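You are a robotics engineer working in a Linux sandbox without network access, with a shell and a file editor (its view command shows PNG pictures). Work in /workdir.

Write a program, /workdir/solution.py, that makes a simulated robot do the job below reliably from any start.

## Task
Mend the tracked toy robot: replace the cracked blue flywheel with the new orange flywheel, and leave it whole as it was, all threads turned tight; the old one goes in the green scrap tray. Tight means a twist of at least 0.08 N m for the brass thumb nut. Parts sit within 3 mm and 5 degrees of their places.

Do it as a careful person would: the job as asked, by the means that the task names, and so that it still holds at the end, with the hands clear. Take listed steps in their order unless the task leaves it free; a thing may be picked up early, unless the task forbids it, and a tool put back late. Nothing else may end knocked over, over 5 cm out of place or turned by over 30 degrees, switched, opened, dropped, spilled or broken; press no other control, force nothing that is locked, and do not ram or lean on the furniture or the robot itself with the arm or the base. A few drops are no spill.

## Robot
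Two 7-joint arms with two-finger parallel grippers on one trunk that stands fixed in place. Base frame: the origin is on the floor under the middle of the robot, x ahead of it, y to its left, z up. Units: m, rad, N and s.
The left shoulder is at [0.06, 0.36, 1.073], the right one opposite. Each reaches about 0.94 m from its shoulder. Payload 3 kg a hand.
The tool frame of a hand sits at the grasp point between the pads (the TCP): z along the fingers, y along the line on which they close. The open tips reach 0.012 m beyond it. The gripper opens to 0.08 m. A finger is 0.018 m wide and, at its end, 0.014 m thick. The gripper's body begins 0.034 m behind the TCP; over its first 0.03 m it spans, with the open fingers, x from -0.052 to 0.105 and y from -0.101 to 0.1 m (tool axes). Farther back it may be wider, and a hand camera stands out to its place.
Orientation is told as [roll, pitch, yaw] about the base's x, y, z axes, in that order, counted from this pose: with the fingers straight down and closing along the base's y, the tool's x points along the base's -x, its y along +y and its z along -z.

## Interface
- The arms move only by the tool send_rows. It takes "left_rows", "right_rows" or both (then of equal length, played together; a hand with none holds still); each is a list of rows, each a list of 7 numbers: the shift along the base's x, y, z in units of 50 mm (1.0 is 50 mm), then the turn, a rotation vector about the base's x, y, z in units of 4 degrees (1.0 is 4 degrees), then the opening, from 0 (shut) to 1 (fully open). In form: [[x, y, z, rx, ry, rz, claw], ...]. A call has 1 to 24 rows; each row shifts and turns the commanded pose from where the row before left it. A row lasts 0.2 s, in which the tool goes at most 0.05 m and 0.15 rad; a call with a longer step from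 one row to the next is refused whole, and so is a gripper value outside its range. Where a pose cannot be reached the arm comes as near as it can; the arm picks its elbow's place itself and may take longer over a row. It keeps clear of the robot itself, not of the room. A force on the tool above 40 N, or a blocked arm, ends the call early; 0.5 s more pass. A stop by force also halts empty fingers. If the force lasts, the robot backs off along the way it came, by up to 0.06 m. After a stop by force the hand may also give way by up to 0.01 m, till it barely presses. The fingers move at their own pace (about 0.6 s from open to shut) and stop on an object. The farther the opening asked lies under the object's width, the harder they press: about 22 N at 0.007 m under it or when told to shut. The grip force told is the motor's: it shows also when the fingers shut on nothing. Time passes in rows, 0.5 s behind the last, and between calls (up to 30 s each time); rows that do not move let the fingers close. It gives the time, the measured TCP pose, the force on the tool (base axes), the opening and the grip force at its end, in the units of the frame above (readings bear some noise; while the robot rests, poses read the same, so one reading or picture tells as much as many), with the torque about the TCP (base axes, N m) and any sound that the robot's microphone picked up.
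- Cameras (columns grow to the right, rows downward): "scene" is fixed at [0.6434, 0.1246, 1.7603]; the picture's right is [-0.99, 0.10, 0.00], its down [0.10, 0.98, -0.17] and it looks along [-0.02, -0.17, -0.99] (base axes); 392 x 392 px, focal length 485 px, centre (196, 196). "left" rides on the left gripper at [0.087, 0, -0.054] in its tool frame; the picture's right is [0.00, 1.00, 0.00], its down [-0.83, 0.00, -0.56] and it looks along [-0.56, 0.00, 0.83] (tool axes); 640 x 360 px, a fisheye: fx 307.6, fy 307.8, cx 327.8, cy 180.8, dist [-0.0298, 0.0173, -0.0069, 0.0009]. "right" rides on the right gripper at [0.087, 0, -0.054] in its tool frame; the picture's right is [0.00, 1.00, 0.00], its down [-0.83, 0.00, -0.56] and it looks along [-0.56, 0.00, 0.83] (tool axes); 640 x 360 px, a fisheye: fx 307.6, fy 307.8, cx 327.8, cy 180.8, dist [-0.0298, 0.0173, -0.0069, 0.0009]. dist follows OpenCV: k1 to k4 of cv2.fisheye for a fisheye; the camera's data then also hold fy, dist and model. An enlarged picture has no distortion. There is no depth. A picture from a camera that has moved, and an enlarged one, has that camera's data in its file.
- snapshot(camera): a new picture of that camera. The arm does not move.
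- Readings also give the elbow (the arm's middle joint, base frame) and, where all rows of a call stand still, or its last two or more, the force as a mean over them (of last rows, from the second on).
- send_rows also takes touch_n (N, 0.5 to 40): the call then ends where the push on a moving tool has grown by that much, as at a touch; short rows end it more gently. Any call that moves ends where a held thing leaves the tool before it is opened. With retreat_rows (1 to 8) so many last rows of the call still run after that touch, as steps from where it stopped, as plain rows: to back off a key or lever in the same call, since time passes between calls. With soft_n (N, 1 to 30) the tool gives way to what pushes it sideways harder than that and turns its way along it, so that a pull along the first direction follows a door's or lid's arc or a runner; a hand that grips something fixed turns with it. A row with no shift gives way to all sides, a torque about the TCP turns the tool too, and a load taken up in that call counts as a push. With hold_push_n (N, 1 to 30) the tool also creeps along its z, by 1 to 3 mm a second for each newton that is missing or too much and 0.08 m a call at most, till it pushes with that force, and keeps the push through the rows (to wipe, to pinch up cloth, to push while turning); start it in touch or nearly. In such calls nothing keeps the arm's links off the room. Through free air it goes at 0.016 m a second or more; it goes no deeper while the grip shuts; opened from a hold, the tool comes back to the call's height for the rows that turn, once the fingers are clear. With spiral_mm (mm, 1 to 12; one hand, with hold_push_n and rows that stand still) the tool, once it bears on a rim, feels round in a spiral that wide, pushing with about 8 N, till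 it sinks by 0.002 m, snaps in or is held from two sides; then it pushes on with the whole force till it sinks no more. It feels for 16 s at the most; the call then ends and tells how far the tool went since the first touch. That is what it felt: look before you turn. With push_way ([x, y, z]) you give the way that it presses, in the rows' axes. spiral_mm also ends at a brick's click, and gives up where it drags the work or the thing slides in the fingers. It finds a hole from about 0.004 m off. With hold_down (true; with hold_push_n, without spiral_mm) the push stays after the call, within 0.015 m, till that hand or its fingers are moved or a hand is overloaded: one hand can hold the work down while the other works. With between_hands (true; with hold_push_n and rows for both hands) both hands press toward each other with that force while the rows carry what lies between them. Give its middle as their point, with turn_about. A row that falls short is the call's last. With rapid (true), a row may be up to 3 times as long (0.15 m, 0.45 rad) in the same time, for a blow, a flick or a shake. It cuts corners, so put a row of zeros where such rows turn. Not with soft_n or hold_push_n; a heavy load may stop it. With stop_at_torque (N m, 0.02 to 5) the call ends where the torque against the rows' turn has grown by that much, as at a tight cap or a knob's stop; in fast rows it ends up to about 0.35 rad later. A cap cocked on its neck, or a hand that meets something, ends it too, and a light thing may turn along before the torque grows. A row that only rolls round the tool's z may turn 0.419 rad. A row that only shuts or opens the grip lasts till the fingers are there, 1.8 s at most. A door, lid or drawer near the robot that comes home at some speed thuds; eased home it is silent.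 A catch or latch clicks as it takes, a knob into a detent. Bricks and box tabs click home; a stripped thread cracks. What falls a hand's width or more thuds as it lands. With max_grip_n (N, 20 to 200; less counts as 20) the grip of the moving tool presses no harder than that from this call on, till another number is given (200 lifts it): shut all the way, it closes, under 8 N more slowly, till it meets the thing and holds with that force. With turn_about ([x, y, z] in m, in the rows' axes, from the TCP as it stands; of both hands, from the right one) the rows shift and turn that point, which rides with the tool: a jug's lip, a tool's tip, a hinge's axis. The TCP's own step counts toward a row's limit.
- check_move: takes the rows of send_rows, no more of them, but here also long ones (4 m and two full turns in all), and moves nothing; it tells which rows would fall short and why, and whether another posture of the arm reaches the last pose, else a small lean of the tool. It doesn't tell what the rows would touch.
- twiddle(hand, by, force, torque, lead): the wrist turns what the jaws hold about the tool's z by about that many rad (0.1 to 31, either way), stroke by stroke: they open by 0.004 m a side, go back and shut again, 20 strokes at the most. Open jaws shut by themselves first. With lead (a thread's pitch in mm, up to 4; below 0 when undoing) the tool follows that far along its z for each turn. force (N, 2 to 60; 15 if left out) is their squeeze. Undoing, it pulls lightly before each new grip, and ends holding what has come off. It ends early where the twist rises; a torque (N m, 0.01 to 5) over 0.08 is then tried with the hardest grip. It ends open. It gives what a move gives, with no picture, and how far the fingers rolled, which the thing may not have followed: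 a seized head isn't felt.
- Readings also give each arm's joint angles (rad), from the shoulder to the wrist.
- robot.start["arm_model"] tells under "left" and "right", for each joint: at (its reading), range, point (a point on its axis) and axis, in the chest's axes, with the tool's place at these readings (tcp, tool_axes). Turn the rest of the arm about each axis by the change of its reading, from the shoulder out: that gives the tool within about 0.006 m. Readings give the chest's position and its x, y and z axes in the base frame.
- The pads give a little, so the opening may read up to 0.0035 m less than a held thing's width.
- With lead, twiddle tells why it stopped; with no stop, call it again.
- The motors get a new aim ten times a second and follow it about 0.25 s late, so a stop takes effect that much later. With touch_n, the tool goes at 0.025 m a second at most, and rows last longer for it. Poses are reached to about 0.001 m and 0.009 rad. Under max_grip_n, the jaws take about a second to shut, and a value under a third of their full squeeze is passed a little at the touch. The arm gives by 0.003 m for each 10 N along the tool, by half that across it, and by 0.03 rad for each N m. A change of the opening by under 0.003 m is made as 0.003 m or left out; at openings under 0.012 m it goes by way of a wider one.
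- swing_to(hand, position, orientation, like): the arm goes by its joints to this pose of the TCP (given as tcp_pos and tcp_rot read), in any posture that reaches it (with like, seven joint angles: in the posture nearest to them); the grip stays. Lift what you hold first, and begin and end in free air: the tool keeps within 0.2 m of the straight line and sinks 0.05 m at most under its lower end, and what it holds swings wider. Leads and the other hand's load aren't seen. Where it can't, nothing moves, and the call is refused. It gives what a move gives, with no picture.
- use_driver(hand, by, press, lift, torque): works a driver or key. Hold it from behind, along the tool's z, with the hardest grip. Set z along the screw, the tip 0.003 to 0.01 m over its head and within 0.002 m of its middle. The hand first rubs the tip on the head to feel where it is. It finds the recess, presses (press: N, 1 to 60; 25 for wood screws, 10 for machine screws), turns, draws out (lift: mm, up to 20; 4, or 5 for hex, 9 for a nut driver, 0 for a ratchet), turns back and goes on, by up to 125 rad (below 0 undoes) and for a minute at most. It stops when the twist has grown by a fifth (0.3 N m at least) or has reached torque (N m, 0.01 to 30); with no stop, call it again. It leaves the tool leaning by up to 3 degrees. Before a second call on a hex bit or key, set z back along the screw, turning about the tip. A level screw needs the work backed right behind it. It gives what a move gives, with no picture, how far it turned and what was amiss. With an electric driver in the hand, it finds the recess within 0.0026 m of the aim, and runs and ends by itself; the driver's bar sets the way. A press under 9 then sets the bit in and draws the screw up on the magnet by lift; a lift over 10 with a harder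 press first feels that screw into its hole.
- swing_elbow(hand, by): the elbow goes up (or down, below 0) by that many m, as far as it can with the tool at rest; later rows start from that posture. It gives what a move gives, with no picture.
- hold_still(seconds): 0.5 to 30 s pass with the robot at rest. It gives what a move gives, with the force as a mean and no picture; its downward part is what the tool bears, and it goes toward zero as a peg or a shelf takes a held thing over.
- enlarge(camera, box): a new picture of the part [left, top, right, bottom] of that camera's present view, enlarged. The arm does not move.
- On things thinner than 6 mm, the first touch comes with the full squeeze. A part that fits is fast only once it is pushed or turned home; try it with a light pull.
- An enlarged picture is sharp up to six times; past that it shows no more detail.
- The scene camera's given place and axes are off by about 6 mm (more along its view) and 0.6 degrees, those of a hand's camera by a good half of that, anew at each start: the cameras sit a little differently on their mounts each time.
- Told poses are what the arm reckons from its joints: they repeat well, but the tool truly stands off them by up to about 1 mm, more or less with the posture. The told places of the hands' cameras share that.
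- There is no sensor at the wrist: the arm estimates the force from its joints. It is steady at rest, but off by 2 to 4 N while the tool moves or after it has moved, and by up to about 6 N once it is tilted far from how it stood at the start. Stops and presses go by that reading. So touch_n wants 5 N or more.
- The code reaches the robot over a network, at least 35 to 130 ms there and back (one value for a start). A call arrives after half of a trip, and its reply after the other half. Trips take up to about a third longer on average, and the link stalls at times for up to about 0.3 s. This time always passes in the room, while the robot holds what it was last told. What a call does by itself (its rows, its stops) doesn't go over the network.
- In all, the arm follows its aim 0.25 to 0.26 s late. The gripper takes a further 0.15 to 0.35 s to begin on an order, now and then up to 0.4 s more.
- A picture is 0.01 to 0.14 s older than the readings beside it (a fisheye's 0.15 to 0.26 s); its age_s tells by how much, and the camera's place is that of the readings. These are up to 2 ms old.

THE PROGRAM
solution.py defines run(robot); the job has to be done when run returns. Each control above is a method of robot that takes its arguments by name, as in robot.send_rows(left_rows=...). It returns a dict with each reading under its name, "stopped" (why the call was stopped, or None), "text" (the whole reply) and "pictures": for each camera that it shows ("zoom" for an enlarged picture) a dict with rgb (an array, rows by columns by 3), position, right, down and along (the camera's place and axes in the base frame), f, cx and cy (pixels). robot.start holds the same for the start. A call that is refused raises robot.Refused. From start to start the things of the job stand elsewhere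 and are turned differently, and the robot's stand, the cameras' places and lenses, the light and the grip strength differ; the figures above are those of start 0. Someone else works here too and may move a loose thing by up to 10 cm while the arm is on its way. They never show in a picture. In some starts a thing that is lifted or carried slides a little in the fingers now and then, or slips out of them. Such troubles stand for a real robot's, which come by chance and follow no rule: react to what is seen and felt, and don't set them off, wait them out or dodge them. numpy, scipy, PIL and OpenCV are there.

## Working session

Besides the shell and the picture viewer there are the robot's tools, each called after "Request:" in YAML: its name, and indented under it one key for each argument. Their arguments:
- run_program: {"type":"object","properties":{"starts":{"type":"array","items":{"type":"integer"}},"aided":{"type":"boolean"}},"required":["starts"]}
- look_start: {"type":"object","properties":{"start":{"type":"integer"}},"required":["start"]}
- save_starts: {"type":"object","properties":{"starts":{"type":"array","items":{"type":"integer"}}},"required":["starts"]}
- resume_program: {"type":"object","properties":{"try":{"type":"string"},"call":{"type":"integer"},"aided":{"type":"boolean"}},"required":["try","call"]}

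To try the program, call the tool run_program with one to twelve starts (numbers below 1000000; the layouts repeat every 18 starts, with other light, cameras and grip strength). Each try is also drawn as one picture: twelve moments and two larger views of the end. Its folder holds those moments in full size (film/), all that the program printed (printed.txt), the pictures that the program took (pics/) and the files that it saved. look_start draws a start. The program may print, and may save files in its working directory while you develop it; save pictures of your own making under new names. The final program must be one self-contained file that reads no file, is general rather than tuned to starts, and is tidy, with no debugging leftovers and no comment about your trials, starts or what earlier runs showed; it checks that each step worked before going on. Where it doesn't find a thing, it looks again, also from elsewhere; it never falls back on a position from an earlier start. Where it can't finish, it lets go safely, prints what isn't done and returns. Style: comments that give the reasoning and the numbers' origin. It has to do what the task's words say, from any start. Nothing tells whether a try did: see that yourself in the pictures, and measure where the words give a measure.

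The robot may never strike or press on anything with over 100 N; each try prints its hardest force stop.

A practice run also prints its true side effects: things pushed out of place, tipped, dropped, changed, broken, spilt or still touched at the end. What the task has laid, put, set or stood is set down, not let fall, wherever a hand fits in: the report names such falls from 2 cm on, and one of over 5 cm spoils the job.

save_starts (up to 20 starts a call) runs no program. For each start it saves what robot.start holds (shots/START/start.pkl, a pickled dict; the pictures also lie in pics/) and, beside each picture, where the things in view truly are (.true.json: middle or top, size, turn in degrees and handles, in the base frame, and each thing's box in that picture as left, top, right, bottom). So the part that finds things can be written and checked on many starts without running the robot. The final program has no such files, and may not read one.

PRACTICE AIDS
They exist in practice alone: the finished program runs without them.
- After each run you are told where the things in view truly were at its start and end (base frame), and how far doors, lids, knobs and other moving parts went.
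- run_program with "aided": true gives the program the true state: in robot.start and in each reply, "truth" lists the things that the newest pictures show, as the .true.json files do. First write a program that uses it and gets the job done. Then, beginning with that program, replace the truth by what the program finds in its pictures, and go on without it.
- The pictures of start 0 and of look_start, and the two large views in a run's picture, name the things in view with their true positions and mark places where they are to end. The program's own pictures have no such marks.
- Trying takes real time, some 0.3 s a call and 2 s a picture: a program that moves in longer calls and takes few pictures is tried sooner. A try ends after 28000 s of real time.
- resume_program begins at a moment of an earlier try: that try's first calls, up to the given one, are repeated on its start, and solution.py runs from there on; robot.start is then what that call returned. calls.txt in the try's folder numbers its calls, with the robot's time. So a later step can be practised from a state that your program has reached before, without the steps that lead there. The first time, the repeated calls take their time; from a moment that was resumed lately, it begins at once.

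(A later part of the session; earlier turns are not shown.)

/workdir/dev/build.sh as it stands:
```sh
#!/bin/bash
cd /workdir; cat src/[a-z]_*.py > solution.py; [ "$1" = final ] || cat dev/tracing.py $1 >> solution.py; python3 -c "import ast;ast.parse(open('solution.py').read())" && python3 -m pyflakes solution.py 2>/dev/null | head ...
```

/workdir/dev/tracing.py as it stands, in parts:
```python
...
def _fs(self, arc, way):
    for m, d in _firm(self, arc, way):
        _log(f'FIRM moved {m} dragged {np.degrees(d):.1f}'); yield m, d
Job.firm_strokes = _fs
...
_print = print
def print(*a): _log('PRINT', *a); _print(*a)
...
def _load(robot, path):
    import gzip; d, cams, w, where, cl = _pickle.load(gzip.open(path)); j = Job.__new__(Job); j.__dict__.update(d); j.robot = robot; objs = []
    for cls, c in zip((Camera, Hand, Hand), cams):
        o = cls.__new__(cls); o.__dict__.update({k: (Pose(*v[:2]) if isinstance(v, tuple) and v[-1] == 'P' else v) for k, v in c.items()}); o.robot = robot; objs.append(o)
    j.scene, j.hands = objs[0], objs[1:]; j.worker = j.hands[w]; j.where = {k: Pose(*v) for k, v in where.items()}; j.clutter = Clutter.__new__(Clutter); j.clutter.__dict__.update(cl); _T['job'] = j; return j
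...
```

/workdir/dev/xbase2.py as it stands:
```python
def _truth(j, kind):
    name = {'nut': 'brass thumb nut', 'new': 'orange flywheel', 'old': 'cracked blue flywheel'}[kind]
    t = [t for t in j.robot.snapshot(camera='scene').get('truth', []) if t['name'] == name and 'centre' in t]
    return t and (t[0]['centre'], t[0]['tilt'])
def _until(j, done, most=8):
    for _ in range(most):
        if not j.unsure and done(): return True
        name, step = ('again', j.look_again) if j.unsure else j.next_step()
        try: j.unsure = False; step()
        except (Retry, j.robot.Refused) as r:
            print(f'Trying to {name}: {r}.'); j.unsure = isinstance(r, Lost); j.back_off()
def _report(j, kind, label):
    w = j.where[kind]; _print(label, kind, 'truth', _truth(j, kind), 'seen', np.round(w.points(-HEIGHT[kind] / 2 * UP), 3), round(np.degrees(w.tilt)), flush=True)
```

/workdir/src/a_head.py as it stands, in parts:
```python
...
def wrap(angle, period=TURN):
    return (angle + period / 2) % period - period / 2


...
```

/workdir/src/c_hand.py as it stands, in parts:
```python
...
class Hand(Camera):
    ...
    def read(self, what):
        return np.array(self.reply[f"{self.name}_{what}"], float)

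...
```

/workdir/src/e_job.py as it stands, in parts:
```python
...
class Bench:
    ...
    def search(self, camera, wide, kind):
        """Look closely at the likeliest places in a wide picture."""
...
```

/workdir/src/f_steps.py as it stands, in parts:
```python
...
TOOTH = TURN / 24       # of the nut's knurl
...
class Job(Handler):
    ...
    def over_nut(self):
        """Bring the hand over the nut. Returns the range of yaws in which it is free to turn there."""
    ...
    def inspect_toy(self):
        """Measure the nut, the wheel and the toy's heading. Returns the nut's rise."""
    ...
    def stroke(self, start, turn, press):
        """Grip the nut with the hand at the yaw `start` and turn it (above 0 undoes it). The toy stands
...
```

```bash
cd /workdir; cut -c1-190 runs/028_start1/trace.txt | grep -v "find \|fit_flat\| -> <" | head -90
```

```text
 230.5 STATE 0
 230.5 set_aside nut
 230.5   take nut [Place([0.623, 0.149, 0.815]) Place([0.623, 0.134, 0.815]) Place([0.623, 0.164, 0.815])]
 230.5     choose_grip nut [Place([0.623, 0.149, 0.815]) Place([0.623, 0.134, 0.815]) Place([0.623, 0.164, 0.815])] -> Grip(left lean 0.00 yaw -1.15 w 0.024)
 230.5     close_on nut Grip(left lean 0.00 yaw -1.15 w 0.024)
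 245.0       fit pic1 nut <[0.6216, 0.1697, 0.8011] yaw 69.0 tilt 179.9 s 0.86> off [-0.6, 4.8, 0.3]
 245.0       TUMBLED pic1 nut <[0.6216, 0.1697, 0.8011] yaw -6.0 tilt 179.9 s 0.86> 2.1s
 250.6       fit pic2 nut <[0.6214, 0.1694, 0.8006] yaw 68.8 tilt 179.7 s 0.88> off [-0.1, -0.3, -0.5]
 253.1     fit pic3 nut <[0.6226, 0.17, 0.809] yaw 67.8 tilt 179.2 s 0.93> off [1.3, 0.5, 0.1]
 253.1     -> left
 253.1   turn_over left
 265.8     fit pic4 nut <[0.6512, -0.015, 1.0407] yaw -179.7 tilt 89.4 s 0.83> off [-0.7, -0.9, -0.3]
 281.0     fit pic5 nut <[0.6555, -0.0144, 1.0339] yaw 136.5 tilt 2.1 s 0.87> off [3.6, 3.6, -1.5]
 281.0   lay right [Place([0.623, 0.149, 0.815]) Place([0.623, 0.134, 0.815]) Place([0.623, 0.164, 0.815])]
 281.0     choose_place right [Place([0.623, 0.149, 0.815]) Place([0.623, 0.134, 0.815]) Place([0.623, 0.164, 0.815])] -> [Place([0.623, 0.164, 0.815]) 0.4363]
 286.2     fit pic6 nut <[0.6215, 0.1625, 0.8246] yaw 161.6 tilt 1.1 s 0.92> off [-0.1, -0.3, -0.2]
 290.1     STOP right stopped in row 7 (right hand): the force on the tool changed by as much as  goal [ 0.6216  0.1633  0.8109  0.0053 -0.0282  0.4363  0.    ] at [0.6201 0.1628 0.8178] F [
 290.1     lower_onto right [0.6228, 0.1643, 0.8152] -> True
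 290.1     release right
 292.9     fit pic7 nut <[0.6211, 0.1634, 0.814] yaw 161.7 tilt 0.4 s 0.95> off [-0.1, -0.3, -0.1]
 292.9 STATE 31
 292.9 take nut [Place([0.623, 0.149, 0.815]) Place([0.623, 0.134, 0.815]) Place([0.623, 0.164, 0.815])]
 292.9   choose_grip nut [Place([0.623, 0.149, 0.815]) Place([0.623, 0.134, 0.815]) Place([0.623, 0.164, 0.815])] -> Grip(left lean 0.00 yaw -1.19 w 0.024)
 292.9   close_on nut Grip(left lean 0.00 yaw -1.19 w 0.024)
 301.8     fit pic8 nut <[0.6221, 0.1636, 0.815] yaw 161.6 tilt 0.1 s 0.92> off [1.0, 0.3, 0.2]
 305.3     fit pic9 nut <[0.622, 0.1636, 0.8147] yaw 161.6 tilt 0.2 s 0.90> off [-0.1, -0.0, -0.3]
 307.9   fit pic10 nut <[0.6229, 0.1641, 0.8228] yaw 162.9 tilt 1.4 s 0.91> off [1.0, 0.6, 0.3]
 307.9   -> left
 307.9 choose_place left [Place([0.623, 0.149, 0.815]) Place([0.623, 0.134, 0.815]) Place([0.623, 0.164, 0.815])] -> [Place([0.623, 0.164, 0.815]) -1.1927]
 312.5 back_off
 312.5   release left
 315.0 find_all
 320.9     fit pic14 nut <[0.6173, 0.1684, 0.8453] yaw 175.5 tilt 58.0 s 0.26> off [-6.6, 3.8, -0.9]
 320.9     TUMBLED pic14 nut <[0.6173, 0.1672, 0.8486] yaw -2.4 tilt 7.1 s 0.50> 0.8s
 320.9     fit pic15 nut <[0.6185, 0.179, 0.817] yaw -2.3 tilt 1.2 s 0.65> off [0.5, 6.5, -18.7]
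 320.9     TUMBLED pic15 nut <[0.6186, 0.1793, 0.8161] yaw -1.9 tilt 0.7 s 0.65> 0.8s
 320.9     fit pic16 wheel <[0.6099, 0.0187, 0.8563] yaw 90.7 tilt 1.1 s 0.93> off [0.2, -0.5, -0.3]
 320.9     fit pic17 wheel <[0.7095, 0.2181, 0.8098] yaw -85.8 tilt 1.0 s 0.95> off [0.1, 0.4, -0.9]
 320.9   -> pic11
 320.9 STATE 54
 320.9 STATE 55
 320.9 take nut [Place([0.623, 0.134, 0.815]) Place([0.623, 0.149, 0.815]) Place([0.623, 0.164, 0.815])]
 320.9   choose_grip nut [Place([0.623, 0.134, 0.815]) Place([0.623, 0.149, 0.815]) Place([0.623, 0.164, 0.815])] -> Grip(left lean 0.00 yaw -1.17 w 0.024)
 320.9   close_on nut Grip(left lean 0.00 yaw -1.17 w 0.024)
 328.4     fit pic18 nut <[0.6174, 0.1807, 0.8149] yaw -2.3 tilt 0.1 s 0.92> off [-1.3, 0.8, 0.2]
 331.9     fit pic19 nut <[0.6174, 0.1809, 0.8142] yaw -2.3 tilt 0.1 s 0.93> off [0.1, 0.2, -0.6]
 334.5   fit pic20 nut <[0.6178, 0.1812, 0.8231] yaw -1.8 tilt 0.2 s 0.90> off [0.3, 0.2, 0.1]
 334.5   -> left
 334.5 choose_place left [Place([0.623, 0.134, 0.815]) Place([0.623, 0.149, 0.815]) Place([0.623, 0.164, 0.815])] -> [Place([0.623, 0.164, 0.815]) -1.1738]
 339.3 back_off
 339.3   release left
 341.8 find_all
 348.1     fit pic24 nut <[0.6227, 0.1525, 0.8502] yaw 15.9 tilt 75.2 s 0.37> off [-0.8, -11.2, -5.2]
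 348.1     TUMBLED pic24 nut <[0.6287, 0.1532, 0.8481] yaw 24.3 tilt 107.4 s 0.35> 0.8s
 348.1     fit pic25 nut <[0.6248, 0.1718, 0.7987] yaw 0.0 tilt 0.3 s 0.29> off [2.3, 14.3, -37.0]
 348.1     TUMBLED pic25 nut <[0.6257, 0.1596, 0.815] yaw 22.2 tilt 89.8 s 0.75> 0.8s
 348.1     fit pic26 wheel <[0.6099, 0.0187, 0.8563] yaw 90.8 tilt 1.2 s 0.93> off [0.0, 0.1, -0.4]
 348.1     fit pic27 wheel <[0.7095, 0.2181, 0.8098] yaw -85.9 tilt 0.9 s 0.95> off [0.1, 0.4, -0.9]
 348.1   -> pic21
 348.1 STATE 77
 348.1 STATE 77
 348.1 set_aside nut
 348.1   take nut [Place([0.623, 0.134, 0.815]) Place([0.623, 0.149, 0.815]) Place([0.638, 0.134, 0.815])]
 348.1     choose_grip nut [Place([0.623, 0.134, 0.815]) Place([0.623, 0.149, 0.815]) Place([0.638, 0.134, 0.815])] -> Grip(left lean 0.65 yaw -1.18 w 0.024)
 348.1     close_on nut Grip(left lean 0.65 yaw -1.18 w 0.024)
 356.2       fit pic28 nut <[0.6249, 0.161, 0.8134] yaw 22.4 tilt 89.9 s 0.79> off [-0.9, 0.5, 0.9]
 356.2       TUMBLED pic28 nut <[0.6248, 0.1607, 0.8116] yaw 19.1 tilt 89.7 s 0.38> 2.1s
 361.9       fit pic29 nut <[0.6246, 0.1618, 0.8126] yaw 22.4 tilt 90.0 s 0.82> off [-0.3, 0.8, -0.8]
 361.9       TUMBLED pic29 nut <[0.6246, 0.1618, 0.8126] yaw 22.4 tilt 90.0 s 0.82> 2.0s
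 366.5     fit pic30 nut <[0.6258, 0.161, 0.82] yaw 23.1 tilt 90.3 s 0.80> off [1.4, 0.0, -0.3]
 366.5     -> left
 366.5   lay left [Place([0.623, 0.134, 0.815]) Place([0.623, 0.149, 0.815]) Place([0.638, 0.134, 0.815])]
 366.5     choose_place left [Place([0.623, 0.134, 0.816]) Place([0.623, 0.149, 0.816]) Place([0.638, 0.134, 0.816])] -> [Place([0.623, 0.149, 0.816]) -1.1839]
 369.6     fit pic31 nut <[0.6228, 0.1494, 0.8289] yaw 4.2 tilt 35.8 s 0.83> off [-0.3, 0.2, 0.2]
 374.0     STOP left stopped in row 8 (left hand): the force on the tool changed by as much as w goal [ 0.6187  0.1585  0.8135  0.0132 -0.3    -1.1839  0.    ] at [0.6196 0.1581 0.8208] F [ 
 374.0     lower_onto left [0.6228, 0.1493, 0.8163] -> True
 374.0     release left
 376.5     fit pic32 nut <[0.6232, 0.1498, 0.8157] yaw 4.0 tilt 36.3 s 0.18> off [-0.6, 1.0, 0.2]
 376.5     TUMBLED pic32 nut <[0.6196, 0.1572, 0.8139] yaw -1.6 tilt 0.2 s 0.91> 2.1s
 376.5 STATE 94
 376.5 END pictures 32 real 162
```

```bash
cd /workdir; dev/build.sh
```

```text
1868 solution.py
```

Request:
run_program:
  starts: [22,23,24,25,26,27,28,29,30]

```text
start 22: the program ran to its end; ended at 410 s after 267 calls; force stops 0; side effects: none; picture: runs/029_start22/film.png
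truly, at the start (base frame, m): tracked toy robot middle [0.717, 0.019, 0.833], turned -132.0 degrees; orange flywheel middle [0.799, 0.185, 0.805], turned -160.0 degrees; brass thumb nut middle [0.72, 0.022, 0.863], turned -132.0 degrees; cracked blue flywheel middle [0.72, 0.022, 0.851], turned -132.0 degrees; green scrap tray top [0.74, -0.13, 0.804], turned -87.0 degrees; green scrap tray middle [0.74, -0.13, 0.813], turned -87.0 degrees
truly, at the end (base frame, m): tracked toy robot middle [0.715, 0.018, 0.833], turned -131.0 degrees; orange flywheel middle [0.719, 0.021, 0.851], turned -130.0 degrees; brass thumb nut middle [0.718, 0.021, 0.863], turned -23.0 degrees; cracked blue flywheel middle [0.739, -0.13, 0.809], turned -127.0 degrees; green scrap tray top [0.74, -0.13, 0.804], turned -87.0 degrees
truly, parts that move: red score dial turns from 0 (shut) to 200 (open) degrees: 0 at the start, 0 to 0 on the way, 0 at the end; blue score dial turns from 0 (shut) to 200 (open) degrees: 0 at the start, 0 to 0 on the way, 0 at the end; white flipper toy robot rear wheels turns from 0 (shut) to 360 (open) degrees: -0 at the start, -0 to -0 on the way, -0 at the end; white flipper toy robot front wheels turns from 0 (shut) to 360 (open) degrees: -0 at the start, -0 to -0 on the way, -0 at the end; grey scoop of the white robot turns from 0 (shut) to 70 (open) degrees: -0 at the start, -0 to -0 on the way, -0 at the end
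The toy robot is mended.

start 23: the program ran to its end; ended at 385 s after 259 calls; force stops 0; side effects: none; picture: runs/029_start23/film.png
truly, at the start (base frame, m): tracked toy robot middle [0.646, 0.035, 0.833], turned -145.0 degrees; orange flywheel middle [0.766, 0.016, 0.805], turned -61.0 degrees; brass thumb nut middle [0.65, 0.038, 0.863], turned -145.0 degrees; cracked blue flywheel middle [0.65, 0.038, 0.851], turned -145.0 degrees; green scrap tray top [0.69, -0.13, 0.804], turned -87.0 degrees; green scrap tray middle [0.69, -0.13, 0.813], turned -87.0 degrees; blue armour brick middle [0.891, 0.375, 0.842], turned 10.0 degrees; white flipper toy robot rear wheels middle [0.894, 0.375, 0.811], turned to -0.0 degrees (shut 0.0, open 360.0); white flipper toy robot middle [0.931, 0.382, 0.819], turned 10.0 degrees; trophy cup middle [0.885, 0.05, 0.853], turned -100.0 degrees; grey scoop of the white robot middle [0.948, 0.385, 0.824], turned to -0.0 degrees (shut 0.0, open 70.0); white flipper toy robot front wheels middle [0.938, 0.383, 0.811], turned to -0.0 degrees (shut 0.0, open 360.0)
truly, at the end (base frame, m): tracked toy robot middle [0.647, 0.039, 0.833], turned -144.0 degrees; orange flywheel middle [0.65, 0.042, 0.851], turned -144.0 degrees; brass thumb nut middle [0.651, 0.042, 0.863], turned -62.0 degrees; cracked blue flywheel middle [0.69, -0.13, 0.809], turned -141.0 degrees; green scrap tray top [0.69, -0.13, 0.804], turned -87.0 degrees
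truly, parts that move: white flipper toy robot rear wheels turns from 0 (shut) to 360 (open) degrees: -0 at the start, -0 to -0 on the way, -0 at the end; grey scoop of the white robot turns from 0 (shut) to 70 (open) degrees: -0 at the start, -0 to -0 on the way, -0 at the end; white flipper toy robot front wheels turns from 0 (shut) to 360 (open) degrees: -0 at the start, -0 to -0 on the way, -0 at the end; red score dial turns from 0 (shut) to 200 (open) degrees: 0 at the start, 0 to 0 on the way, 0 at the end; blue score dial turns from 0 (shut) to 200 (open) degrees: 0 at the start, 0 to 0 on the way, 0 at the end
The toy robot is mended.

start 24: the program ran to its end; ended at 374 s after 239 calls; force stops 0; side effects: none; picture: runs/029_start24/film.png
truly, at the start (base frame, m): tracked toy robot middle [0.595, 0.141, 0.833], turned -159.0 degrees; orange flywheel middle [0.599, 0.27, 0.805], turned -131.0 degrees; brass thumb nut middle [0.6, 0.143, 0.863], turned -159.0 degrees; cracked blue flywheel middle [0.6, 0.143, 0.851], turned -159.0 degrees; green scrap tray top [0.59, -0.08, 0.804], turned -87.0 degrees; green scrap tray middle [0.59, -0.08, 0.813], turned -87.0 degrees; blue score dial middle [0.803, -0.119, 0.817], turned to 0.0 degrees (shut 0.0, open 200.0); red score dial middle [0.803, -0.027, 0.817], turned to 0.0 degrees (shut 0.0, open 200.0); trophy cup middle [0.785, 0.1, 0.853], turned -100.0 degrees; blue armour brick middle [0.791, 0.425, 0.842], turned 10.0 degrees; index card middle [0.95, -0.07, 0.8], turned -87.0 degrees; white flipper toy robot rear wheels middle [0.794, 0.425, 0.811], turned to -0.0 degrees (shut 0.0, open 360.0); white flipper toy robot middle [0.831, 0.432, 0.819], turned 10.0 degrees
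truly, at the end (base frame, m): tracked toy robot middle [0.595, 0.141, 0.833], turned -173.0 degrees; orange flywheel middle [0.599, 0.141, 0.851], turned -171.0 degrees; brass thumb nut middle [0.599, 0.141, 0.863], turned -25.0 degrees; cracked blue flywheel middle [0.591, -0.078, 0.809], turned -168.0 degrees; green scrap tray top [0.59, -0.08, 0.804], turned -87.0 degrees
truly, parts that move: blue score dial turns from 0 (shut) to 200 (open) degrees: 0 at the start, 0 to 0 on the way, 0 at the end; red score dial turns from 0 (shut) to 200 (open) degrees: 0 at the start, 0 to 0 on the way, 0 at the end; white flipper toy robot rear wheels turns from 0 (shut) to 360 (open) degrees: -0 at the start, -0 to -0 on the way, -0 at the end; grey scoop of the white robot turns from 0 (shut) to 70 (open) degrees: -0 at the start, -0 to -0 on the way, -0 at the end; white flipper toy robot front wheels turns from 0 (shut) to 360 (open) degrees: -0 at the start, -0 to -0 on the way, -0 at the end
The toy robot is mended.

start 25: the program ran to its end; ended at 499 s after 350 calls; force stops 0; side effects: none; picture: runs/029_start25/film.png
truly, at the start (base frame, m): tracked toy robot middle [0.755, 0.016, 0.833], turned -126.0 degrees; orange flywheel middle [0.624, 0.008, 0.805], turned -139.0 degrees; brass thumb nut middle [0.757, 0.02, 0.863], turned -126.0 degrees; cracked blue flywheel middle [0.757, 0.02, 0.851], turned -126.0 degrees; green scrap tray top [0.69, -0.13, 0.804], turned -87.0 degrees; green scrap tray middle [0.69, -0.13, 0.813], turned -87.0 degrees; blue score dial middle [0.903, -0.169, 0.817], turned to 0.0 degrees (shut 0.0, open 200.0)
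truly, at the end (base frame, m): tracked toy robot middle [0.75, 0.019, 0.833], turned -138.0 degrees; orange flywheel middle [0.754, 0.022, 0.851], turned -137.0 degrees; brass thumb nut middle [0.753, 0.022, 0.863], turned 97.0 degrees; cracked blue flywheel middle [0.69, -0.129, 0.809], turned -98.0 degrees; green scrap tray top [0.69, -0.13, 0.804], turned -87.0 degrees
truly, parts that move: blue score dial turns from 0 (shut) to 200 (open) degrees: 0 at the start, 0 to 0 on the way, 0 at the end; red score dial turns from 0 (shut) to 200 (open) degrees: 0 at the start, 0 to 0 on the way, 0 at the end; white flipper toy robot rear wheels turns from 0 (shut) to 360 (open) degrees: -0 at the start, -0 to -0 on the way, -0 at the end; grey scoop of the white robot turns from 0 (shut) to 70 (open) degrees: -0 at the start, -0 to -0 on the way, -0 at the end; white flipper toy robot front wheels turns from 0 (shut) to 360 (open) degrees: -0 at the start, -0 to -0 on the way, -0 at the end
The toy robot is mended.

start 26: the program ran to its end; ended at 420 s after 265 calls; force stops 0; side effects: none; picture: runs/029_start26/film.png
truly, at the start (base frame, m): tracked toy robot middle [0.707, 0.046, 0.833], turned -132.0 degrees; orange flywheel middle [0.769, 0.168, 0.805], turned 160.0 degrees; brass thumb nut middle [0.71, 0.049, 0.863], turned -132.0 degrees; cracked blue flywheel middle [0.71, 0.049, 0.851], turned -132.0 degrees; green scrap tray top [0.74, -0.13, 0.804], turned -87.0 degrees; green scrap tray middle [0.74, -0.13, 0.813], turned -87.0 degrees
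truly, at the end (base frame, m): tracked toy robot middle [0.705, 0.048, 0.833], turned -133.0 degrees; orange flywheel middle [0.708, 0.051, 0.851], turned -129.0 degrees; brass thumb nut middle [0.708, 0.051, 0.863], turned 10.0 degrees; cracked blue flywheel middle [0.741, -0.128, 0.809], turned -127.0 degrees; green scrap tray top [0.74, -0.13, 0.804], turned -87.0 degrees
truly, parts that move: red score dial turns from 0 (shut) to 200 (open) degrees: 0 at the start, 0 to 0 on the way, 0 at the end; blue score dial turns from 0 (shut) to 200 (open) degrees: 0 at the start, 0 to 0 on the way, 0 at the end; white flipper toy robot rear wheels turns from 0 (shut) to 360 (open) degrees: -0 at the start, -0 to -0 on the way, -0 at the end; grey scoop of the white robot turns from 0 (shut) to 70 (open) degrees: -0 at the start, -0 to -0 on the way, -0 at the end; white flipper toy robot front wheels turns from 0 (shut) to 360 (open) degrees: -0 at the start, -0 to -0 on the way, -0 at the end
The toy robot is mended.

start 27: the program ran to its end; ended at 497 s after 341 calls; force stops 0; side effects: none; picture: runs/029_start27/film.png
truly, at the start (base frame, m): tracked toy robot middle [0.743, 0.109, 0.833], turned -125.0 degrees; orange flywheel middle [0.691, 0.271, 0.805], turned -138.0 degrees; brass thumb nut middle [0.746, 0.112, 0.863], turned -125.0 degrees; cracked blue flywheel middle [0.746, 0.112, 0.851], turned -125.0 degrees; green scrap tray top [0.69, -0.08, 0.804], turned -87.0 degrees; green scrap tray middle [0.69, -0.08, 0.813], turned -87.0 degrees; blue score dial middle [0.903, -0.118, 0.817], turned to 0.0 degrees (shut 0.0, open 200.0); red score dial middle [0.903, -0.027, 0.817], turned to 0.0 degrees (shut 0.0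, open 200.0); trophy cup middle [0.885, 0.1, 0.853], turned -100.0 degrees
truly, at the end (base frame, m): tracked toy robot middle [0.742, 0.115, 0.833], turned -125.0 degrees; orange flywheel middle [0.745, 0.119, 0.851], turned -125.0 degrees; brass thumb nut middle [0.745, 0.119, 0.863], turned 81.0 degrees; cracked blue flywheel middle [0.69, -0.079, 0.809], turned -122.0 degrees; green scrap tray top [0.69, -0.08, 0.804], turned -87.0 degrees
truly, parts that move: blue score dial turns from 0 (shut) to 200 (open) degrees: 0 at the start, 0 to 0 on the way, 0 at the end; red score dial turns from 0 (shut) to 200 (open) degrees: 0 at the start, 0 to 0 on the way, 0 at the end; white flipper toy robot rear wheels turns from 0 (shut) to 360 (open) degrees: -0 at the start, -0 to -0 on the way, -0 at the end; grey scoop of the white robot turns from 0 (shut) to 70 (open) degrees: -0 at the start, -0 to -0 on the way, -0 at the end; white flipper toy robot front wheels turns from 0 (shut) to 360 (open) degrees: -0 at the start, -0 to -0 on the way, -0 at the end; bell plunger slides from 0 (shut) to 6 (open) mm: -0 at the start, -0 to -0 on the way, -0 at the end
The toy robot is mended.

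start 28: the program ran to its end; ended at 388 s after 257 calls; force stops 0; side effects: none; picture: runs/029_start28/film.png
truly, at the start (base frame, m): tracked toy robot middle [0.704, -0.034, 0.833], turned -147.0 degrees; orange flywheel middle [0.603, 0.091, 0.805], turned -87.0 degrees; brass thumb nut middle [0.708, -0.031, 0.863], turned -147.0 degrees; cracked blue flywheel middle [0.708, -0.031, 0.851], turned -147.0 degrees; green scrap tray top [0.69, -0.23, 0.804], turned -87.0 degrees; green scrap tray middle [0.69, -0.23, 0.813], turned -87.0 degrees; blue score dial middle [0.903, -0.269, 0.817], turned to 0.0 degrees (shut 0.0, open 200.0); red score dial middle [0.903, -0.177, 0.817], turned to 0.0 degrees (shut 0.0, open 200.0)
truly, at the end (base frame, m): tracked toy robot middle [0.7, -0.03, 0.833], turned -148.0 degrees; orange flywheel middle [0.703, -0.028, 0.851], turned -145.0 degrees; brass thumb nut middle [0.704, -0.028, 0.863], turned 54.0 degrees; cracked blue flywheel middle [0.691, -0.23, 0.809], turned -142.0 degrees; green scrap tray top [0.69, -0.23, 0.804], turned -87.0 degrees
truly, parts that move: blue score dial turns from 0 (shut) to 200 (open) degrees: 0 at the start, 0 to 0 on the way, 0 at the end; red score dial turns from 0 (shut) to 200 (open) degrees: 0 at the start, 0 to 0 on the way, 0 at the end; white flipper toy robot rear wheels turns from 0 (shut) to 360 (open) degrees: -0 at the start, -0 to -0 on the way, -0 at the end; grey scoop of the white robot turns from 0 (shut) to 70 (open) degrees: -0 at the start, -0 to -0 on the way, -0 at the end; white flipper toy robot front wheels turns from 0 (shut) to 360 (open) degrees: -0 at the start, -0 to -0 on the way, -0 at the end
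The toy robot is mended.

start 29: the program ran to its end; ended at 412 s after 287 calls; force stops 1, the hardest at 40 N; side effects: none; picture: runs/029_start29/film.png
truly, at the start (base frame, m): tracked toy robot middle [0.602, 0.088, 0.833], turned -126.0 degrees; orange flywheel middle [0.719, 0.006, 0.805], turned -176.0 degrees; brass thumb nut middle [0.605, 0.092, 0.863], turned -126.0 degrees; cracked blue flywheel middle [0.605, 0.092, 0.851], turned -126.0 degrees; green scrap tray top [0.64, -0.13, 0.804], turned -87.0 degrees; green scrap tray middle [0.64, -0.13, 0.813], turned -87.0 degrees; blue score dial middle [0.853, -0.169, 0.817], turned to 0.0 degrees (shut 0.0, open 200.0); blue armour brick middle [0.841, 0.375, 0.842], turned 10.0 degrees; red score dial middle [0.853, -0.077, 0.817], turned to 0.0 degrees (shut 0.0, open 200.0); white flipper toy robot rear wheels middle [0.844, 0.375, 0.811], turned to -0.0 degrees (shut 0.0, open 360.0); white flipper toy robot middle [0.881, 0.382, 0.819], turned 10.0 degrees; white flipper toy robot front wheels middle [0.888, 0.383, 0.811], turned to -0.0 degrees (shut 0.0, open 360.0); trophy cup middle [0.835, 0.05, 0.853], turned -100.0 degrees; grey scoop of the white robot middle [0.898, 0.385, 0.824], turned to -0.0 degrees (shut 0.0, open 70.0)
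truly, at the end (base frame, m): tracked toy robot middle [0.603, 0.093, 0.833], turned -126.0 degrees; orange flywheel middle [0.606, 0.097, 0.851], turned -127.0 degrees; brass thumb nut middle [0.606, 0.097, 0.863], turned 92.0 degrees; cracked blue flywheel middle [0.639, -0.131, 0.809], turned -128.0 degrees; green scrap tray top [0.64, -0.13, 0.804], turned -87.0 degrees
truly, parts that move: blue score dial turns from 0 (shut) to 200 (open) degrees: 0 at the start, 0 to 0 on the way, 0 at the end; red score dial turns from 0 (shut) to 200 (open) degrees: 0 at the start, 0 to 0 on the way, 0 at the end; white flipper toy robot rear wheels turns from 0 (shut) to 360 (open) degrees: -0 at the start, -0 to -0 on the way, -0 at the end; white flipper toy robot front wheels turns from 0 (shut) to 360 (open) degrees: -0 at the start, -0 to -0 on the way, -0 at the end; grey scoop of the white robot turns from 0 (shut) to 70 (open) degrees: -0 at the start, -0 to -0 on the way, -0 at the end
Trying to tighten the nut: the hand was stopped while it turned the nut.
The toy robot is mended.

start 30: the program ran to its end; ended at 456 s after 304 calls; force stops 0; side effects: none; picture: runs/029_start30/film.png
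truly, at the start (base frame, m): tracked toy robot middle [0.68, -0.011, 0.833], turned -155.0 degrees; orange flywheel middle [0.732, 0.138, 0.805], turned -6.0 degrees; brass thumb nut middle [0.685, -0.009, 0.863], turned -155.0 degrees; cracked blue flywheel middle [0.685, -0.01, 0.851], turned -155.0 degrees; green scrap tray top [0.64, -0.18, 0.804], turned -87.0 degrees; green scrap tray middle [0.64, -0.18, 0.813], turned -87.0 degrees; blue armour brick middle [0.841, 0.325, 0.842], turned 10.0 degrees; blue score dial middle [0.853, -0.219, 0.817], turned to 0.0 degrees (shut 0.0, open 200.0); white flipper toy robot rear wheels middle [0.844, 0.325, 0.811], turned to -0.0 degrees (shut 0.0, open 360.0); white flipper toy robot middle [0.881, 0.332, 0.819], turned 10.0 degrees; red score dial middle [0.853, -0.127, 0.817], turned to 0.0 degrees (shut 0.0, open 200.0); grey scoop of the white robot middle [0.898, 0.335, 0.824], turned to -0.0 degrees (shut 0.0, open 70.0); white flipper toy robot front wheels middle [0.888, 0.333, 0.811], turned to -0.0 degrees (shut 0.0, open 360.0); trophy cup middle [0.835, 0.0, 0.853], turned -100.0 degrees
truly, at the end (base frame, m): tracked toy robot middle [0.679, -0.012, 0.833], turned -163.0 degrees; orange flywheel middle [0.683, -0.011, 0.851], turned 16.0 degrees; brass thumb nut middle [0.683, -0.011, 0.863], turned 83.0 degrees; cracked blue flywheel middle [0.642, -0.179, 0.809], turned -153.0 degrees; green scrap tray top [0.64, -0.18, 0.804], turned -87.0 degrees; green scrap tray middle [0.64, -0.18, 0.813], turned -87.0 degrees
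truly, parts that move: blue score dial turns from 0 (shut) to 200 (open) degrees: 0 at the start, 0 to 0 on the way, 0 at the end; white flipper toy robot rear wheels turns from 0 (shut) to 360 (open) degrees: -0 at the start, -0 to -0 on the way, -0 at the end; red score dial turns from 0 (shut) to 200 (open) degrees: 0 at the start, 0 to 0 on the way, 0 at the end; grey scoop of the white robot turns from 0 (shut) to 70 (open) degrees: -0 at the start, -0 to -0 on the way, -0 at the end; white flipper toy robot front wheels turns from 0 (shut) to 360 (open) degrees: -0 at the start, -0 to -0 on the way, -0 at the end; dial turns from 0 (shut) to 355 (open) degrees: 0 at the start, 0 to 0 on the way, 0 at the end; bell plunger slides from 0 (shut) to 6 (open) mm: -0 at the start, -0 to -0 on the way, -0 at the end
The toy robot is mended.
```

```bash
cd /workdir; cat dev/firm.sh; for s in 22 23 24 25 26 27 28 29 30; do echo "== $s"; sed -n '/ tighten$/,$p' runs/029_start$s/trace.txt | grep -E "FIRM|nut_rise|lug_error|align_wheel|straighten|PRINT" | awk '{ $1=""; printf "%s;", $0 } END {print ""}' | sed 's/nut_rise -> /r/g; s/FIRM moved /F:/g; s/ dragged//g; s/lug_error -> /lug /g' | cut -c1-900; done
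```

```text
#!/bin/bash
for r in "$@"; do echo "== $r"; awk '/ loosen| tighten|straighten_toy|align_wheel/{printf "\n%s: ",$2} / stroke -?[0-9]/{f=$8; n=$9" "$10} /FIRM/{printf "%s F%s %s%s | ",n,f,substr($4,1,1),$6} /lug_error/{printf "lug %.1f ",$4*57.3} END{print ""}' $r/trace.txt | tr -d '['; done
== 22
 r0.0063; r0.0041; r0.0018; r0.0005; r0.0006; r0.0008; F:True -0.4; r0.0005; F:True 1.1; r0.0005; F:True -0.2; r0.0002; F:True 4.9; r0.0003; F:False 19.2; r0.0001; straighten_toy; r0.0002; r0.0003; lug -0.0657; align_wheel; r0.0003; lug -0.0413; r0.0003; lug -0.0054; lug -0.0054; PRINT The toy robot is mended.;
== 23
 r0.0061; r0.0038; r0.0017; r0.0007; r0.0009; r0.0005; F:True 1.2; r0.0004; F:True -0.2; r0.0001; F:True 0.0; r0.0001; F:False 0.1; r0.0001; F:True 4.5; r0.0001; F:False 0.7; r-0.0001; F:False 0.1; r0.0002; F:False 8.0; r0.0000; straighten_toy; r0.0001; r0.0000; lug 0.0277; lug 0.0277; PRINT The toy robot is mended.;
== 24
 r0.0060; r0.0037; r0.0015; r0.0005; r0.0004; r0.0003; F:True 0.1; r0.0002; F:True 0.1; r0.0002; F:True -0.2; r0.0002; F:True 0.3; r0.0001; F:True -0.7; r-0.0000; F:True 0.2; r-0.0001; F:True -0.2; r-0.0001; F:True 12.0; r0.0001; lug -0.0298; lug -0.0298; PRINT The toy robot is mended.;
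== 25
 r0.0059; r0.0036; r0.0015; r0.0004; r0.0004; r0.0003; F:True 0.2; r0.0002; F:True -0.1; r0.0002; F:True 0.8; r0.0002; F:True -0.1; r0.0000; F:True 1.2; r-0.0001; F:True -0.5; r-0.0000; F:True 0.3; r-0.0001; F:True -0.2; r-0.0000; F:False 13.5; r-0.0000; lug 0.0155; lug 0.0155; PRINT The toy robot is mended.;
== 26
 r0.0062; r0.0037; r0.0016; r0.0006; r0.0007; r0.0005; F:True 1.7; r0.0004; F:False 0.3; r0.0003; F:True -0.5; r0.0003; F:True -0.4; r0.0005; F:False 5.3; r0.0001; F:False 15.8; r0.0002; straighten_toy; r0.0002; r0.0002; lug -0.0364; lug -0.0364; PRINT The toy robot is mended.;
== 27
 r0.0060; r0.0036; r0.0011; r0.0008; r0.0004; r0.0004; r0.0004; F:True 0.6; r0.0003; F:True 0.1; r0.0003; F:True 0.0; r0.0002; F:True 0.3; r0.0002; F:True 0.3; r0.0001; F:True -1.0; r0.0000; F:True 0.2; r0.0000; F:False 0.1; r-0.0001; F:True 0.2; r0.0001; F:False 19.5; r0.0001; straighten_toy; r0.0001; r0.0001; lug -0.0139; lug -0.0139; PRINT The toy robot is mended.;
== 28
 r0.0058; r0.0037; r0.0015; r0.0004; r0.0004; r0.0003; F:True 0.2; r0.0003; F:True 0.3; r0.0006; F:True -0.9; r0.0006; F:True 1.0; r0.0001; F:True -0.6; r0.0002; F:True 0.6; r0.0003; F:True 0.9; r-0.0001; F:False 19.2; r-0.0000; straighten_toy; r-0.0000; r0.0001; lug -0.0406; lug -0.0406; PRINT The toy robot is mended.;
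== 29
 r0.0061; r0.0036; r0.0014; r0.0007; r0.0006; r0.0005; F:False -0.2; r0.0004; F:True 1.5; PRINT Trying to tighten the nut: the hand was stopped while it turned the nut.; r0.0005; r0.0005; r0.0005; F:True -0.1; r0.0004; F:True 1.0; r0.0000; F:True 0.1; r0.0002; F:True 0.2; r-0.0003; F:False -0.4; r0.0000; F:True -0.3; r-0.0001; F:False 6.4; r-0.0000; F:False 9.1; r0.0001; straighten_toy; r0.0001; r0.0001; lug 0.9655; align_wheel; r-0.0001; lug 0.9665; r0.0000; lug -0.0068; lug -0.0068; PRINT The toy robot is mended.;
== 30
 r0.0060; r0.0037; r0.0014; r0.0006; r0.0005; r0.0003; F:True 0.2; r0.0005; F:True 0.4; r0.0004; F:True -0.8; r0.0001; F:True 0.1; r0.0005; F:True 0.4; r0.0002; F:True 0.0; r0.0001; F:True -0.5; r-0.0002; F:True -0.1; r-0.0000; F:True 1.0; r-0.0001; F:True 6.2; r0.0001; lug 0.1768; align_wheel; r0.0000; lug 0.1561; r0.0000; lug 0.0180; lug 0.0180; PRINT The toy robot is mended.;
```

```bash
cd /workdir; grep -n -B12 -A14 "STOP.*force on the tool" runs/029_start29/trace.txt | awk '/tighten/,0' | cut -c1-260 | head -70
```

```text
149- 252.6 tighten
150- 254.8   over_nut -> [-3.7082 1.0418]
151- 254.8   fit pic59 nut <[0.6046, 0.0907, 0.8764] yaw -17.9 tilt 0.1 s 0.91> off [0.1, -0.9, 1.3]
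152- 254.8   fit pic59 wheel <[0.6048, 0.0902, 0.8558] yaw 41.9 tilt 0.4 s 0.81> off [-0.0, 0.0, -0.0]
153- 254.8   nut_rise -> 0.0061
154- 254.8   spin [-3.7082 1.0418] -2.2500
155- 280.8   fit pic60 nut <[0.6046, 0.0912, 0.8739] yaw -25.8 tilt 0.2 s 0.86> off [-0.0, 0.6, -0.3]
156- 280.8   fit pic60 wheel <[0.6046, 0.0911, 0.8558] yaw 38.9 tilt 0.1 s 0.82> off [-0.2, 0.3, 0.0]
157- 280.8   nut_rise -> 0.0036
158- 280.8   spin [-3.7082 1.0418] -2.2500
--
170- 327.9   stroke -76 -22 press 8.8 F 10
171- 327.9   fit pic65 nut <[0.6065, 0.0919, 0.871] yaw -16.5 tilt 0.1 s 0.87> off [0.5, 0.3, -0.1]
172- 327.9   fit pic65 wheel <[0.6069, 0.0914, 0.856] yaw 41.5 tilt 0.4 s 0.70> off [0.5, -0.1, -0.1]
173- 327.9   nut_rise -> 0.0005
174- 327.9   fit_flat pic66 toy <[0.6064, 0.0916, 0.8671] yaw -125.8 tilt 0.0 s 0.77> off [-0.2, -0.4, 0.1]
175- 327.9   FIRM moved False dragged -0.2
176- 332.7   stroke -69 -22 press 10.1 F 14
177- 332.7   fit pic67 nut <[0.6066, 0.0923, 0.8708] yaw -24.2 tilt 0.2 s 0.85> off [0.2, 0.4, -0.1]
178- 332.7   fit pic67 wheel <[0.6071, 0.0919, 0.856] yaw 41.0 tilt 0.3 s 0.75> off [0.1, 0.2, 0.0]
179- 332.7   nut_rise -> 0.0004
180- 332.7   fit_flat pic68 toy <[0.6062, 0.0924, 0.867] yaw -127.3 tilt 0.0 s 0.77> off [-0.6, 0.1, -0.0]
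181- 332.7   FIRM moved True dragged 1.5
182: 336.8   STOP left stopped in row 2 (left hand): the force on the tool passed its limit at 40  goal [ 0.6066  0.0923  0.8616  0.      0.     -1.4641  0.    ] at [0.607  0.0919 0.8708] F [-1.7  0.3  1.3] gap 0.0228
183- 338.2 PRINT Trying to tighten the nut: the hand was stopped while it turned the nut.
184- 338.2 back_off
185- 339.5 find_all
186- 342.9   find toy pic69
187- 342.9     fit_flat pic70 toy <[0.6069, 0.0924, 0.8669] yaw -127.0 tilt 0.0 s 0.93> off [0.1, 0.1, -0.1]
188- 342.9     -> <[0.6069, 0.0924, 0.8669] yaw -127.0 tilt 0.0 s 0.93>
189- 342.9   find tray pic69
190- 342.9     fit_flat pic tray <[0.6399, -0.1292, 0.8005] yaw 2.7 tilt 0.0 s 0.52> off [-0.3, -0.1, -0.0]
191- 342.9     -> <[0.6399, -0.1292, 0.8005] yaw 2.7 tilt 0.0 s 0.52>
192- 342.9   find nut pic69
193- 342.9     fit pic72 nut <[0.6064, 0.0925, 0.8725] yaw -26.2 tilt 0.3 s 0.82> off [-0.2, 0.2, 1.7]
194- 342.9     -> <[0.6064, 0.0925, 0.8725] yaw -26.2 tilt 0.3 s 0.82>
195- 342.9   find old pic69
196- 342.9     fit pic73 wheel <[0.639, -0.1295, 0.8132] yaw 52.6 tilt 0.5 s 0.90> off [-0.7, 0.8, -0.8]
```

```bash
cd /workdir; cat > dev/lug.py <<'E'
import re,sys,glob
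def w(a): return (a+90)%180-90
for r in sys.argv[1:]:
    L=open(r+'/trace.txt').read().split('\n')
    def yaw(l): return float(re.search(r'yaw (-?[\d.]+)',l).group(1))
    def after(i,pat): return next(j for j in range(i,len(L)) if re.search(pat,L[j]))
    i=after(0,'find_all'); st=yaw(L[after(i,r'fit_flat.* toy')]); so=yaw(L[after(after(i,'find old'),'-> <')])
    hi=[yaw(l) for l in L[:after(0,'remove_nut')] if re.search(r'fit pic\d+ wheel',l)]
    i=after(0,'remove_nut'); hw=yaw(L[after(i,r'fit pic\d+ wheel')]); ht=yaw(L[after(i,r'fit_flat.* toy')])
    i=max(j for j,l in enumerate(L) if 'last_look' in l); et=yaw(L[after(i,r'fit_flat.* toy')]); en=yaw(L[after(after(i,'find new'),'-> <')])
    eht=yaw([l for l in L[:i] if re.search('fit_flat.* toy',l)][-1]); ehw=yaw([l for l in L[:i] if re.search(r'fit pic\d+ wheel',l)][-1])
    print(r[-7:],f'start scene toy {st:.1f} rel {w(so-st):.1f} | hand toy {ht:.1f} rel {w(hw-ht):.1f} || end scene toy {et:.1f} rel {w(en-et):.1f} | hand toy {eht:.1f} rel {w(ehw-eht):.1f}')
E
python3 dev/lug.py runs/029_*; dev/firm.sh runs/024_start{0,2,3} runs/029_start{23,24,30} | cut -c1-700; grep -o '"yaw": [-0-9.]*\|"turn[a-z_]*": [-0-9.]*' start0/pics/000_scene.true.json shots/*/pics/*scene.true.json 2>/dev/null | head -3
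```

```text
start22 start scene toy -132.2 rel -0.3 | hand toy -132.2 rel 0.9 || end scene toy -131.5 rel 1.4 | hand toy -131.6 rel 1.3
start23 start scene toy -144.6 rel 0.1 | hand toy -144.9 rel 1.3 || end scene toy -144.5 rel 0.9 | hand toy -144.7 rel -0.3
start24 start scene toy -159.3 rel 0.1 | hand toy -159.6 rel 1.3 || end scene toy -173.6 rel 2.3 | hand toy -173.7 rel 3.0
start25 start scene toy -126.5 rel 0.1 | hand toy -126.6 rel 0.8 || end scene toy -138.2 rel 0.8 | hand toy -138.3 rel -0.1
start26 start scene toy -132.5 rel 0.7 | hand toy -132.5 rel 1.2 || end scene toy -132.8 rel 3.9 | hand toy -132.8 rel 3.3
start27 start scene toy -125.5 rel 0.4 | hand toy -125.9 rel -1.0 || end scene toy -125.6 rel 0.4 | hand toy -125.7 rel -0.3
start28 start scene toy -146.9 rel 0.3 | hand toy -146.6 rel 0.6 || end scene toy -148.2 rel 3.1 | hand toy -148.0 rel 3.0
start29 start scene toy -126.0 rel 0.4 | hand toy -125.9 rel -0.2 || end scene toy -125.8 rel -1.0 | hand toy -125.7 rel 0.1
start30 start scene toy -154.4 rel 0.6 | hand toy -154.5 rel -0.9 || end scene toy -162.5 rel -1.3 | hand toy -162.6 rel -1.9
== runs/024_start0

loosen: n0 t-117 F10 F0.4 | n18 t-117 F14 T0.1 | n40 t-117 F14 T0.1 | n63 t-117 F14 T0.2 | 
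tighten: n49 t-118 F15 F0.0 | n31 t-118 F16 T-0.4 | n12 t-117 F13 T-0.2 | n-11 t-117 F14 T0.2 | n-33 t-117 F17 T0.0 | n-55 t-117 F16 T0.1 | n-78 t-117 F15 T-0.0 | n-99 t-118 F14 T0.5 | n-121 t-118 F14 T-0.1 | n-144 t-118 F13 F4.8 | n-160 t-123 F16 F2.9 | lug 3.1 
align_wheel: lug 5.2 lug 0.4 lug 0.4 
== runs/024_start2

loosen: n0 t-145 F12 F-0.0 | n14 t-145 F19 T-0.0 | n35 t-145 F18 T-0.0 | n58 t-145 F14 T0.0 | 
tighten: n-6 t-148 F16 T-1.4 | n-27 t-149 F15 T-0.1 | n-50 t-149 F17 T-0.0 | n-73 t-148 F14 T-0.0 | n-96 t-148 F17 T0.2 | n-118 t-148 F15 T-0.3 | n-141 t-148 F14 T0.1 | n-163 t-148 F13 T-0.1 | n175 t-148 F12 T12.9 | 
straighten_toy: lug -1.6 lug -1.6 
== runs/024_start3

loosen: n0 t-178 F13 T0.3 | n19 t-178 F15 T0.2 | n42 t-178 F15 T0.2 | 
tighten: n-57 t-174 F12 F0.0 | n-84 t-174 F17 T-0.9 | n-110 t-173 F17 T-0.5 | n-132 t-173 F14 T-0.4 | n-154 t-173 F12 T1.0 | n-177 t-173 F11 T3.6 | n171 t-177 F14 F1.1 | n172 t-179 F11 F7.0 | lug 1.5 lug 1.5 
== runs/029_start23

loosen:   F13 F0.1 |   F16 T-0.2 |   F16 T0.0 |   F14 T-0.1 | 
tighten:   F14 T1.2 |   F15 T-0.2 |   F13 T0.0 |   F13 F0.1 |   F13 T4.5 |   F16 F0.7 |   F16 F0.1 |   F8 F8.0 | 
straighten_toy: lug 1.6 lug 1.6 
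== runs/029_start24

loosen:   F14 T0.1 |   F17 T-0.3 |   F14 T-0.0 | 
tighten:   F15 T0.1 |   F15 T0.1 |   F15 T-0.2 |   F16 T0.3 |   F14 T-0.7 |   F14 T0.2 |   F15 T-0.2 |   F10 T12.0 | lug -1.7 lug -1.7 
== runs/029_start30

loosen:   F10 F2.5 |   F12 T-0.2 |   F14 T-1.2 |   F14 T0.6 | 
tighten:   F19 T0.2 |   F13 T0.4 |   F13 T-0.8 |   F22 T0.1 |   F18 T0.4 |   F15 T0.0 |   F14 T-0.5 |   F15 T-0.1 |   F17 T1.0 |   F13 T6.2 | lug 10.1 
align_wheel: lug 8.9 lug 1.0 lug 1.0 
shots/0/pics/000_scene.true.json:"yaw": -117.0
shots/0/pics/000_scene.true.json:"yaw": 54.0
shots/0/pics/000_scene.true.json:"yaw": -117.0
```

```bash
cd /workdir; for s in 22 24 30 23; do grep STATE runs/029_start$s/trace.txt | tail -1; tail -1 runs/029_start$s/calls.txt; done; grep -A22 straighten_toy runs/024_start2/trace.txt | grep stroke; grep -n "Trying" -B8 runs/024_start0/trace.txt | cut -c1-170 | head -60
cat dev/xbase2.py > dev/x.py; cat >> dev/x.py <<'E'
def _rel(j):
    tr = {t['name']: t for t in j.robot.snapshot(camera=j.worker.name).get('truth', []) if 'centre' in t}
    n, t = tr['brass thumb nut'], tr['tracked toy robot']
    return f"n{wrap(n['yaw']-t['yaw'],360):.0f} t{t['yaw']:.0f}"
def _run(robot):
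    import glob, re
    t0 = float(robot.start['time_s'])
    for r in sorted(glob.glob('/workdir/runs/029_*')):
        l = [l for l in open(r + '/trace.txt') if 'STATE' in l][-1].split()
        d = _load(robot, f'{r}/state{l[-1]}.pkl')
        if np.allclose(d.hands[0].read('tcp_pos'), robot.start['left_tcp_pos'], atol=3e-4) and np.allclose(d.hands[1].read('tcp_pos'), robot.start['right_tcp_pos'], atol=3e-4) and abs(float(l[0]) - t0) < 8: j = d; _print(r); break
    arc = j.over_nut(); j.inspect_toy(); _print(_rel(j), 'press', j.press)
    for k, f in enumerate((1.0, 1.25, 1.5, 1.5)):
        s = np.mean(arc); s += wrap(j.where['nut'].yaw - s, TOOTH)
        try: F = j.stroke(s, -1.5 * TOOTH, j.press * f)
        except Retry as r: _print(r); F = 0
        _print(_rel(j), f'F {F:.0f}', flush=True); j.inspect_toy()
E
dev/build.sh dev/x.py
```

```text
 408.7 STATE 267
267 409.7 s enlarge
 372.7 STATE 239
239 374.0 s enlarge
 455.3 STATE 304
304 456.3 s enlarge
 384.4 STATE 259
259 385.3 s enlarge
 390.0   stroke -90 16 press -1.0 F 0 [n169 t-161 M0.14] [n169 t-145 M-0.05]
151- 332.0 mount new 3.1612
152- 332.0   take new [Place([0.819, -0.133, 0.857])]
153- 332.0     choose_grip new [Place([0.819, -0.133, 0.857])] -> Grip(right lean 0.00 yaw 0.32 w 0.048)
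154- 332.0     close_on new Grip(right lean 0.00 yaw 0.32 w 0.048)
155- 341.2       fit pic63 wheel <[0.6803, 0.1312, 0.812] yaw 123.3 tilt 1.0 s 0.14> off [5.3, -3.7, 1.6]
156- 341.2       fit pic65 wheel <[0.928, -0.0805, 0.8248] yaw -56.0 tilt 0.4 s 0.38> off [41.5, -26.5, -10.8]
157- 341.2       fit pic66 wheel <[0.6948, -0.0024, 0.8152] yaw 77.4 tilt 0.4 s 0.86> off [22.8, -30.9, -20.4]
158- 341.2       fit pic67 wheel <[0.9978, -0.1653, 0.8298] yaw 40.4 tilt 0.5 s 0.50> off [30.3, -19.8, -5.8]
159: 341.2 PRINT Trying to put on the new wheel: the orange flywheel lies otherwise than was planned for.
--
164- 344.5   set_aside new
165- 344.5     take new [Place([0.675, 0.135, 0.811]) Place([0.69, 0.12, 0.811]) Place([0.675, 0.12, 0.811])]
166- 344.5       choose_grip new [Place([0.675, 0.135, 0.811]) Place([0.69, 0.12, 0.811]) Place([0.675, 0.12, 0.811])] -> None
167- 344.5     calibrate right new
168- 349.1       fit pic69 wheel <[0.9741, -0.1624, 0.8196] yaw 96.0 tilt 1.7 s 0.14> off [-23.7, 2.8, -10.2]
169- 353.4       fit pic71 wheel <[0.9649, -0.167, 0.8302] yaw -27.7 tilt 1.1 s 0.18> off [-32.9, -1.8, 0.4]
170- 357.5       fit pic73 wheel <[1.0073, -0.1434, 0.8264] yaw 77.3 tilt 0.9 s 0.20> off [9.5, 21.8, -3.4]
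171- 361.7       not in view
172: 361.7 PRINT Trying to put on the new wheel: the orange flywheel could not be seen from enough sides.
1898 solution.py
```

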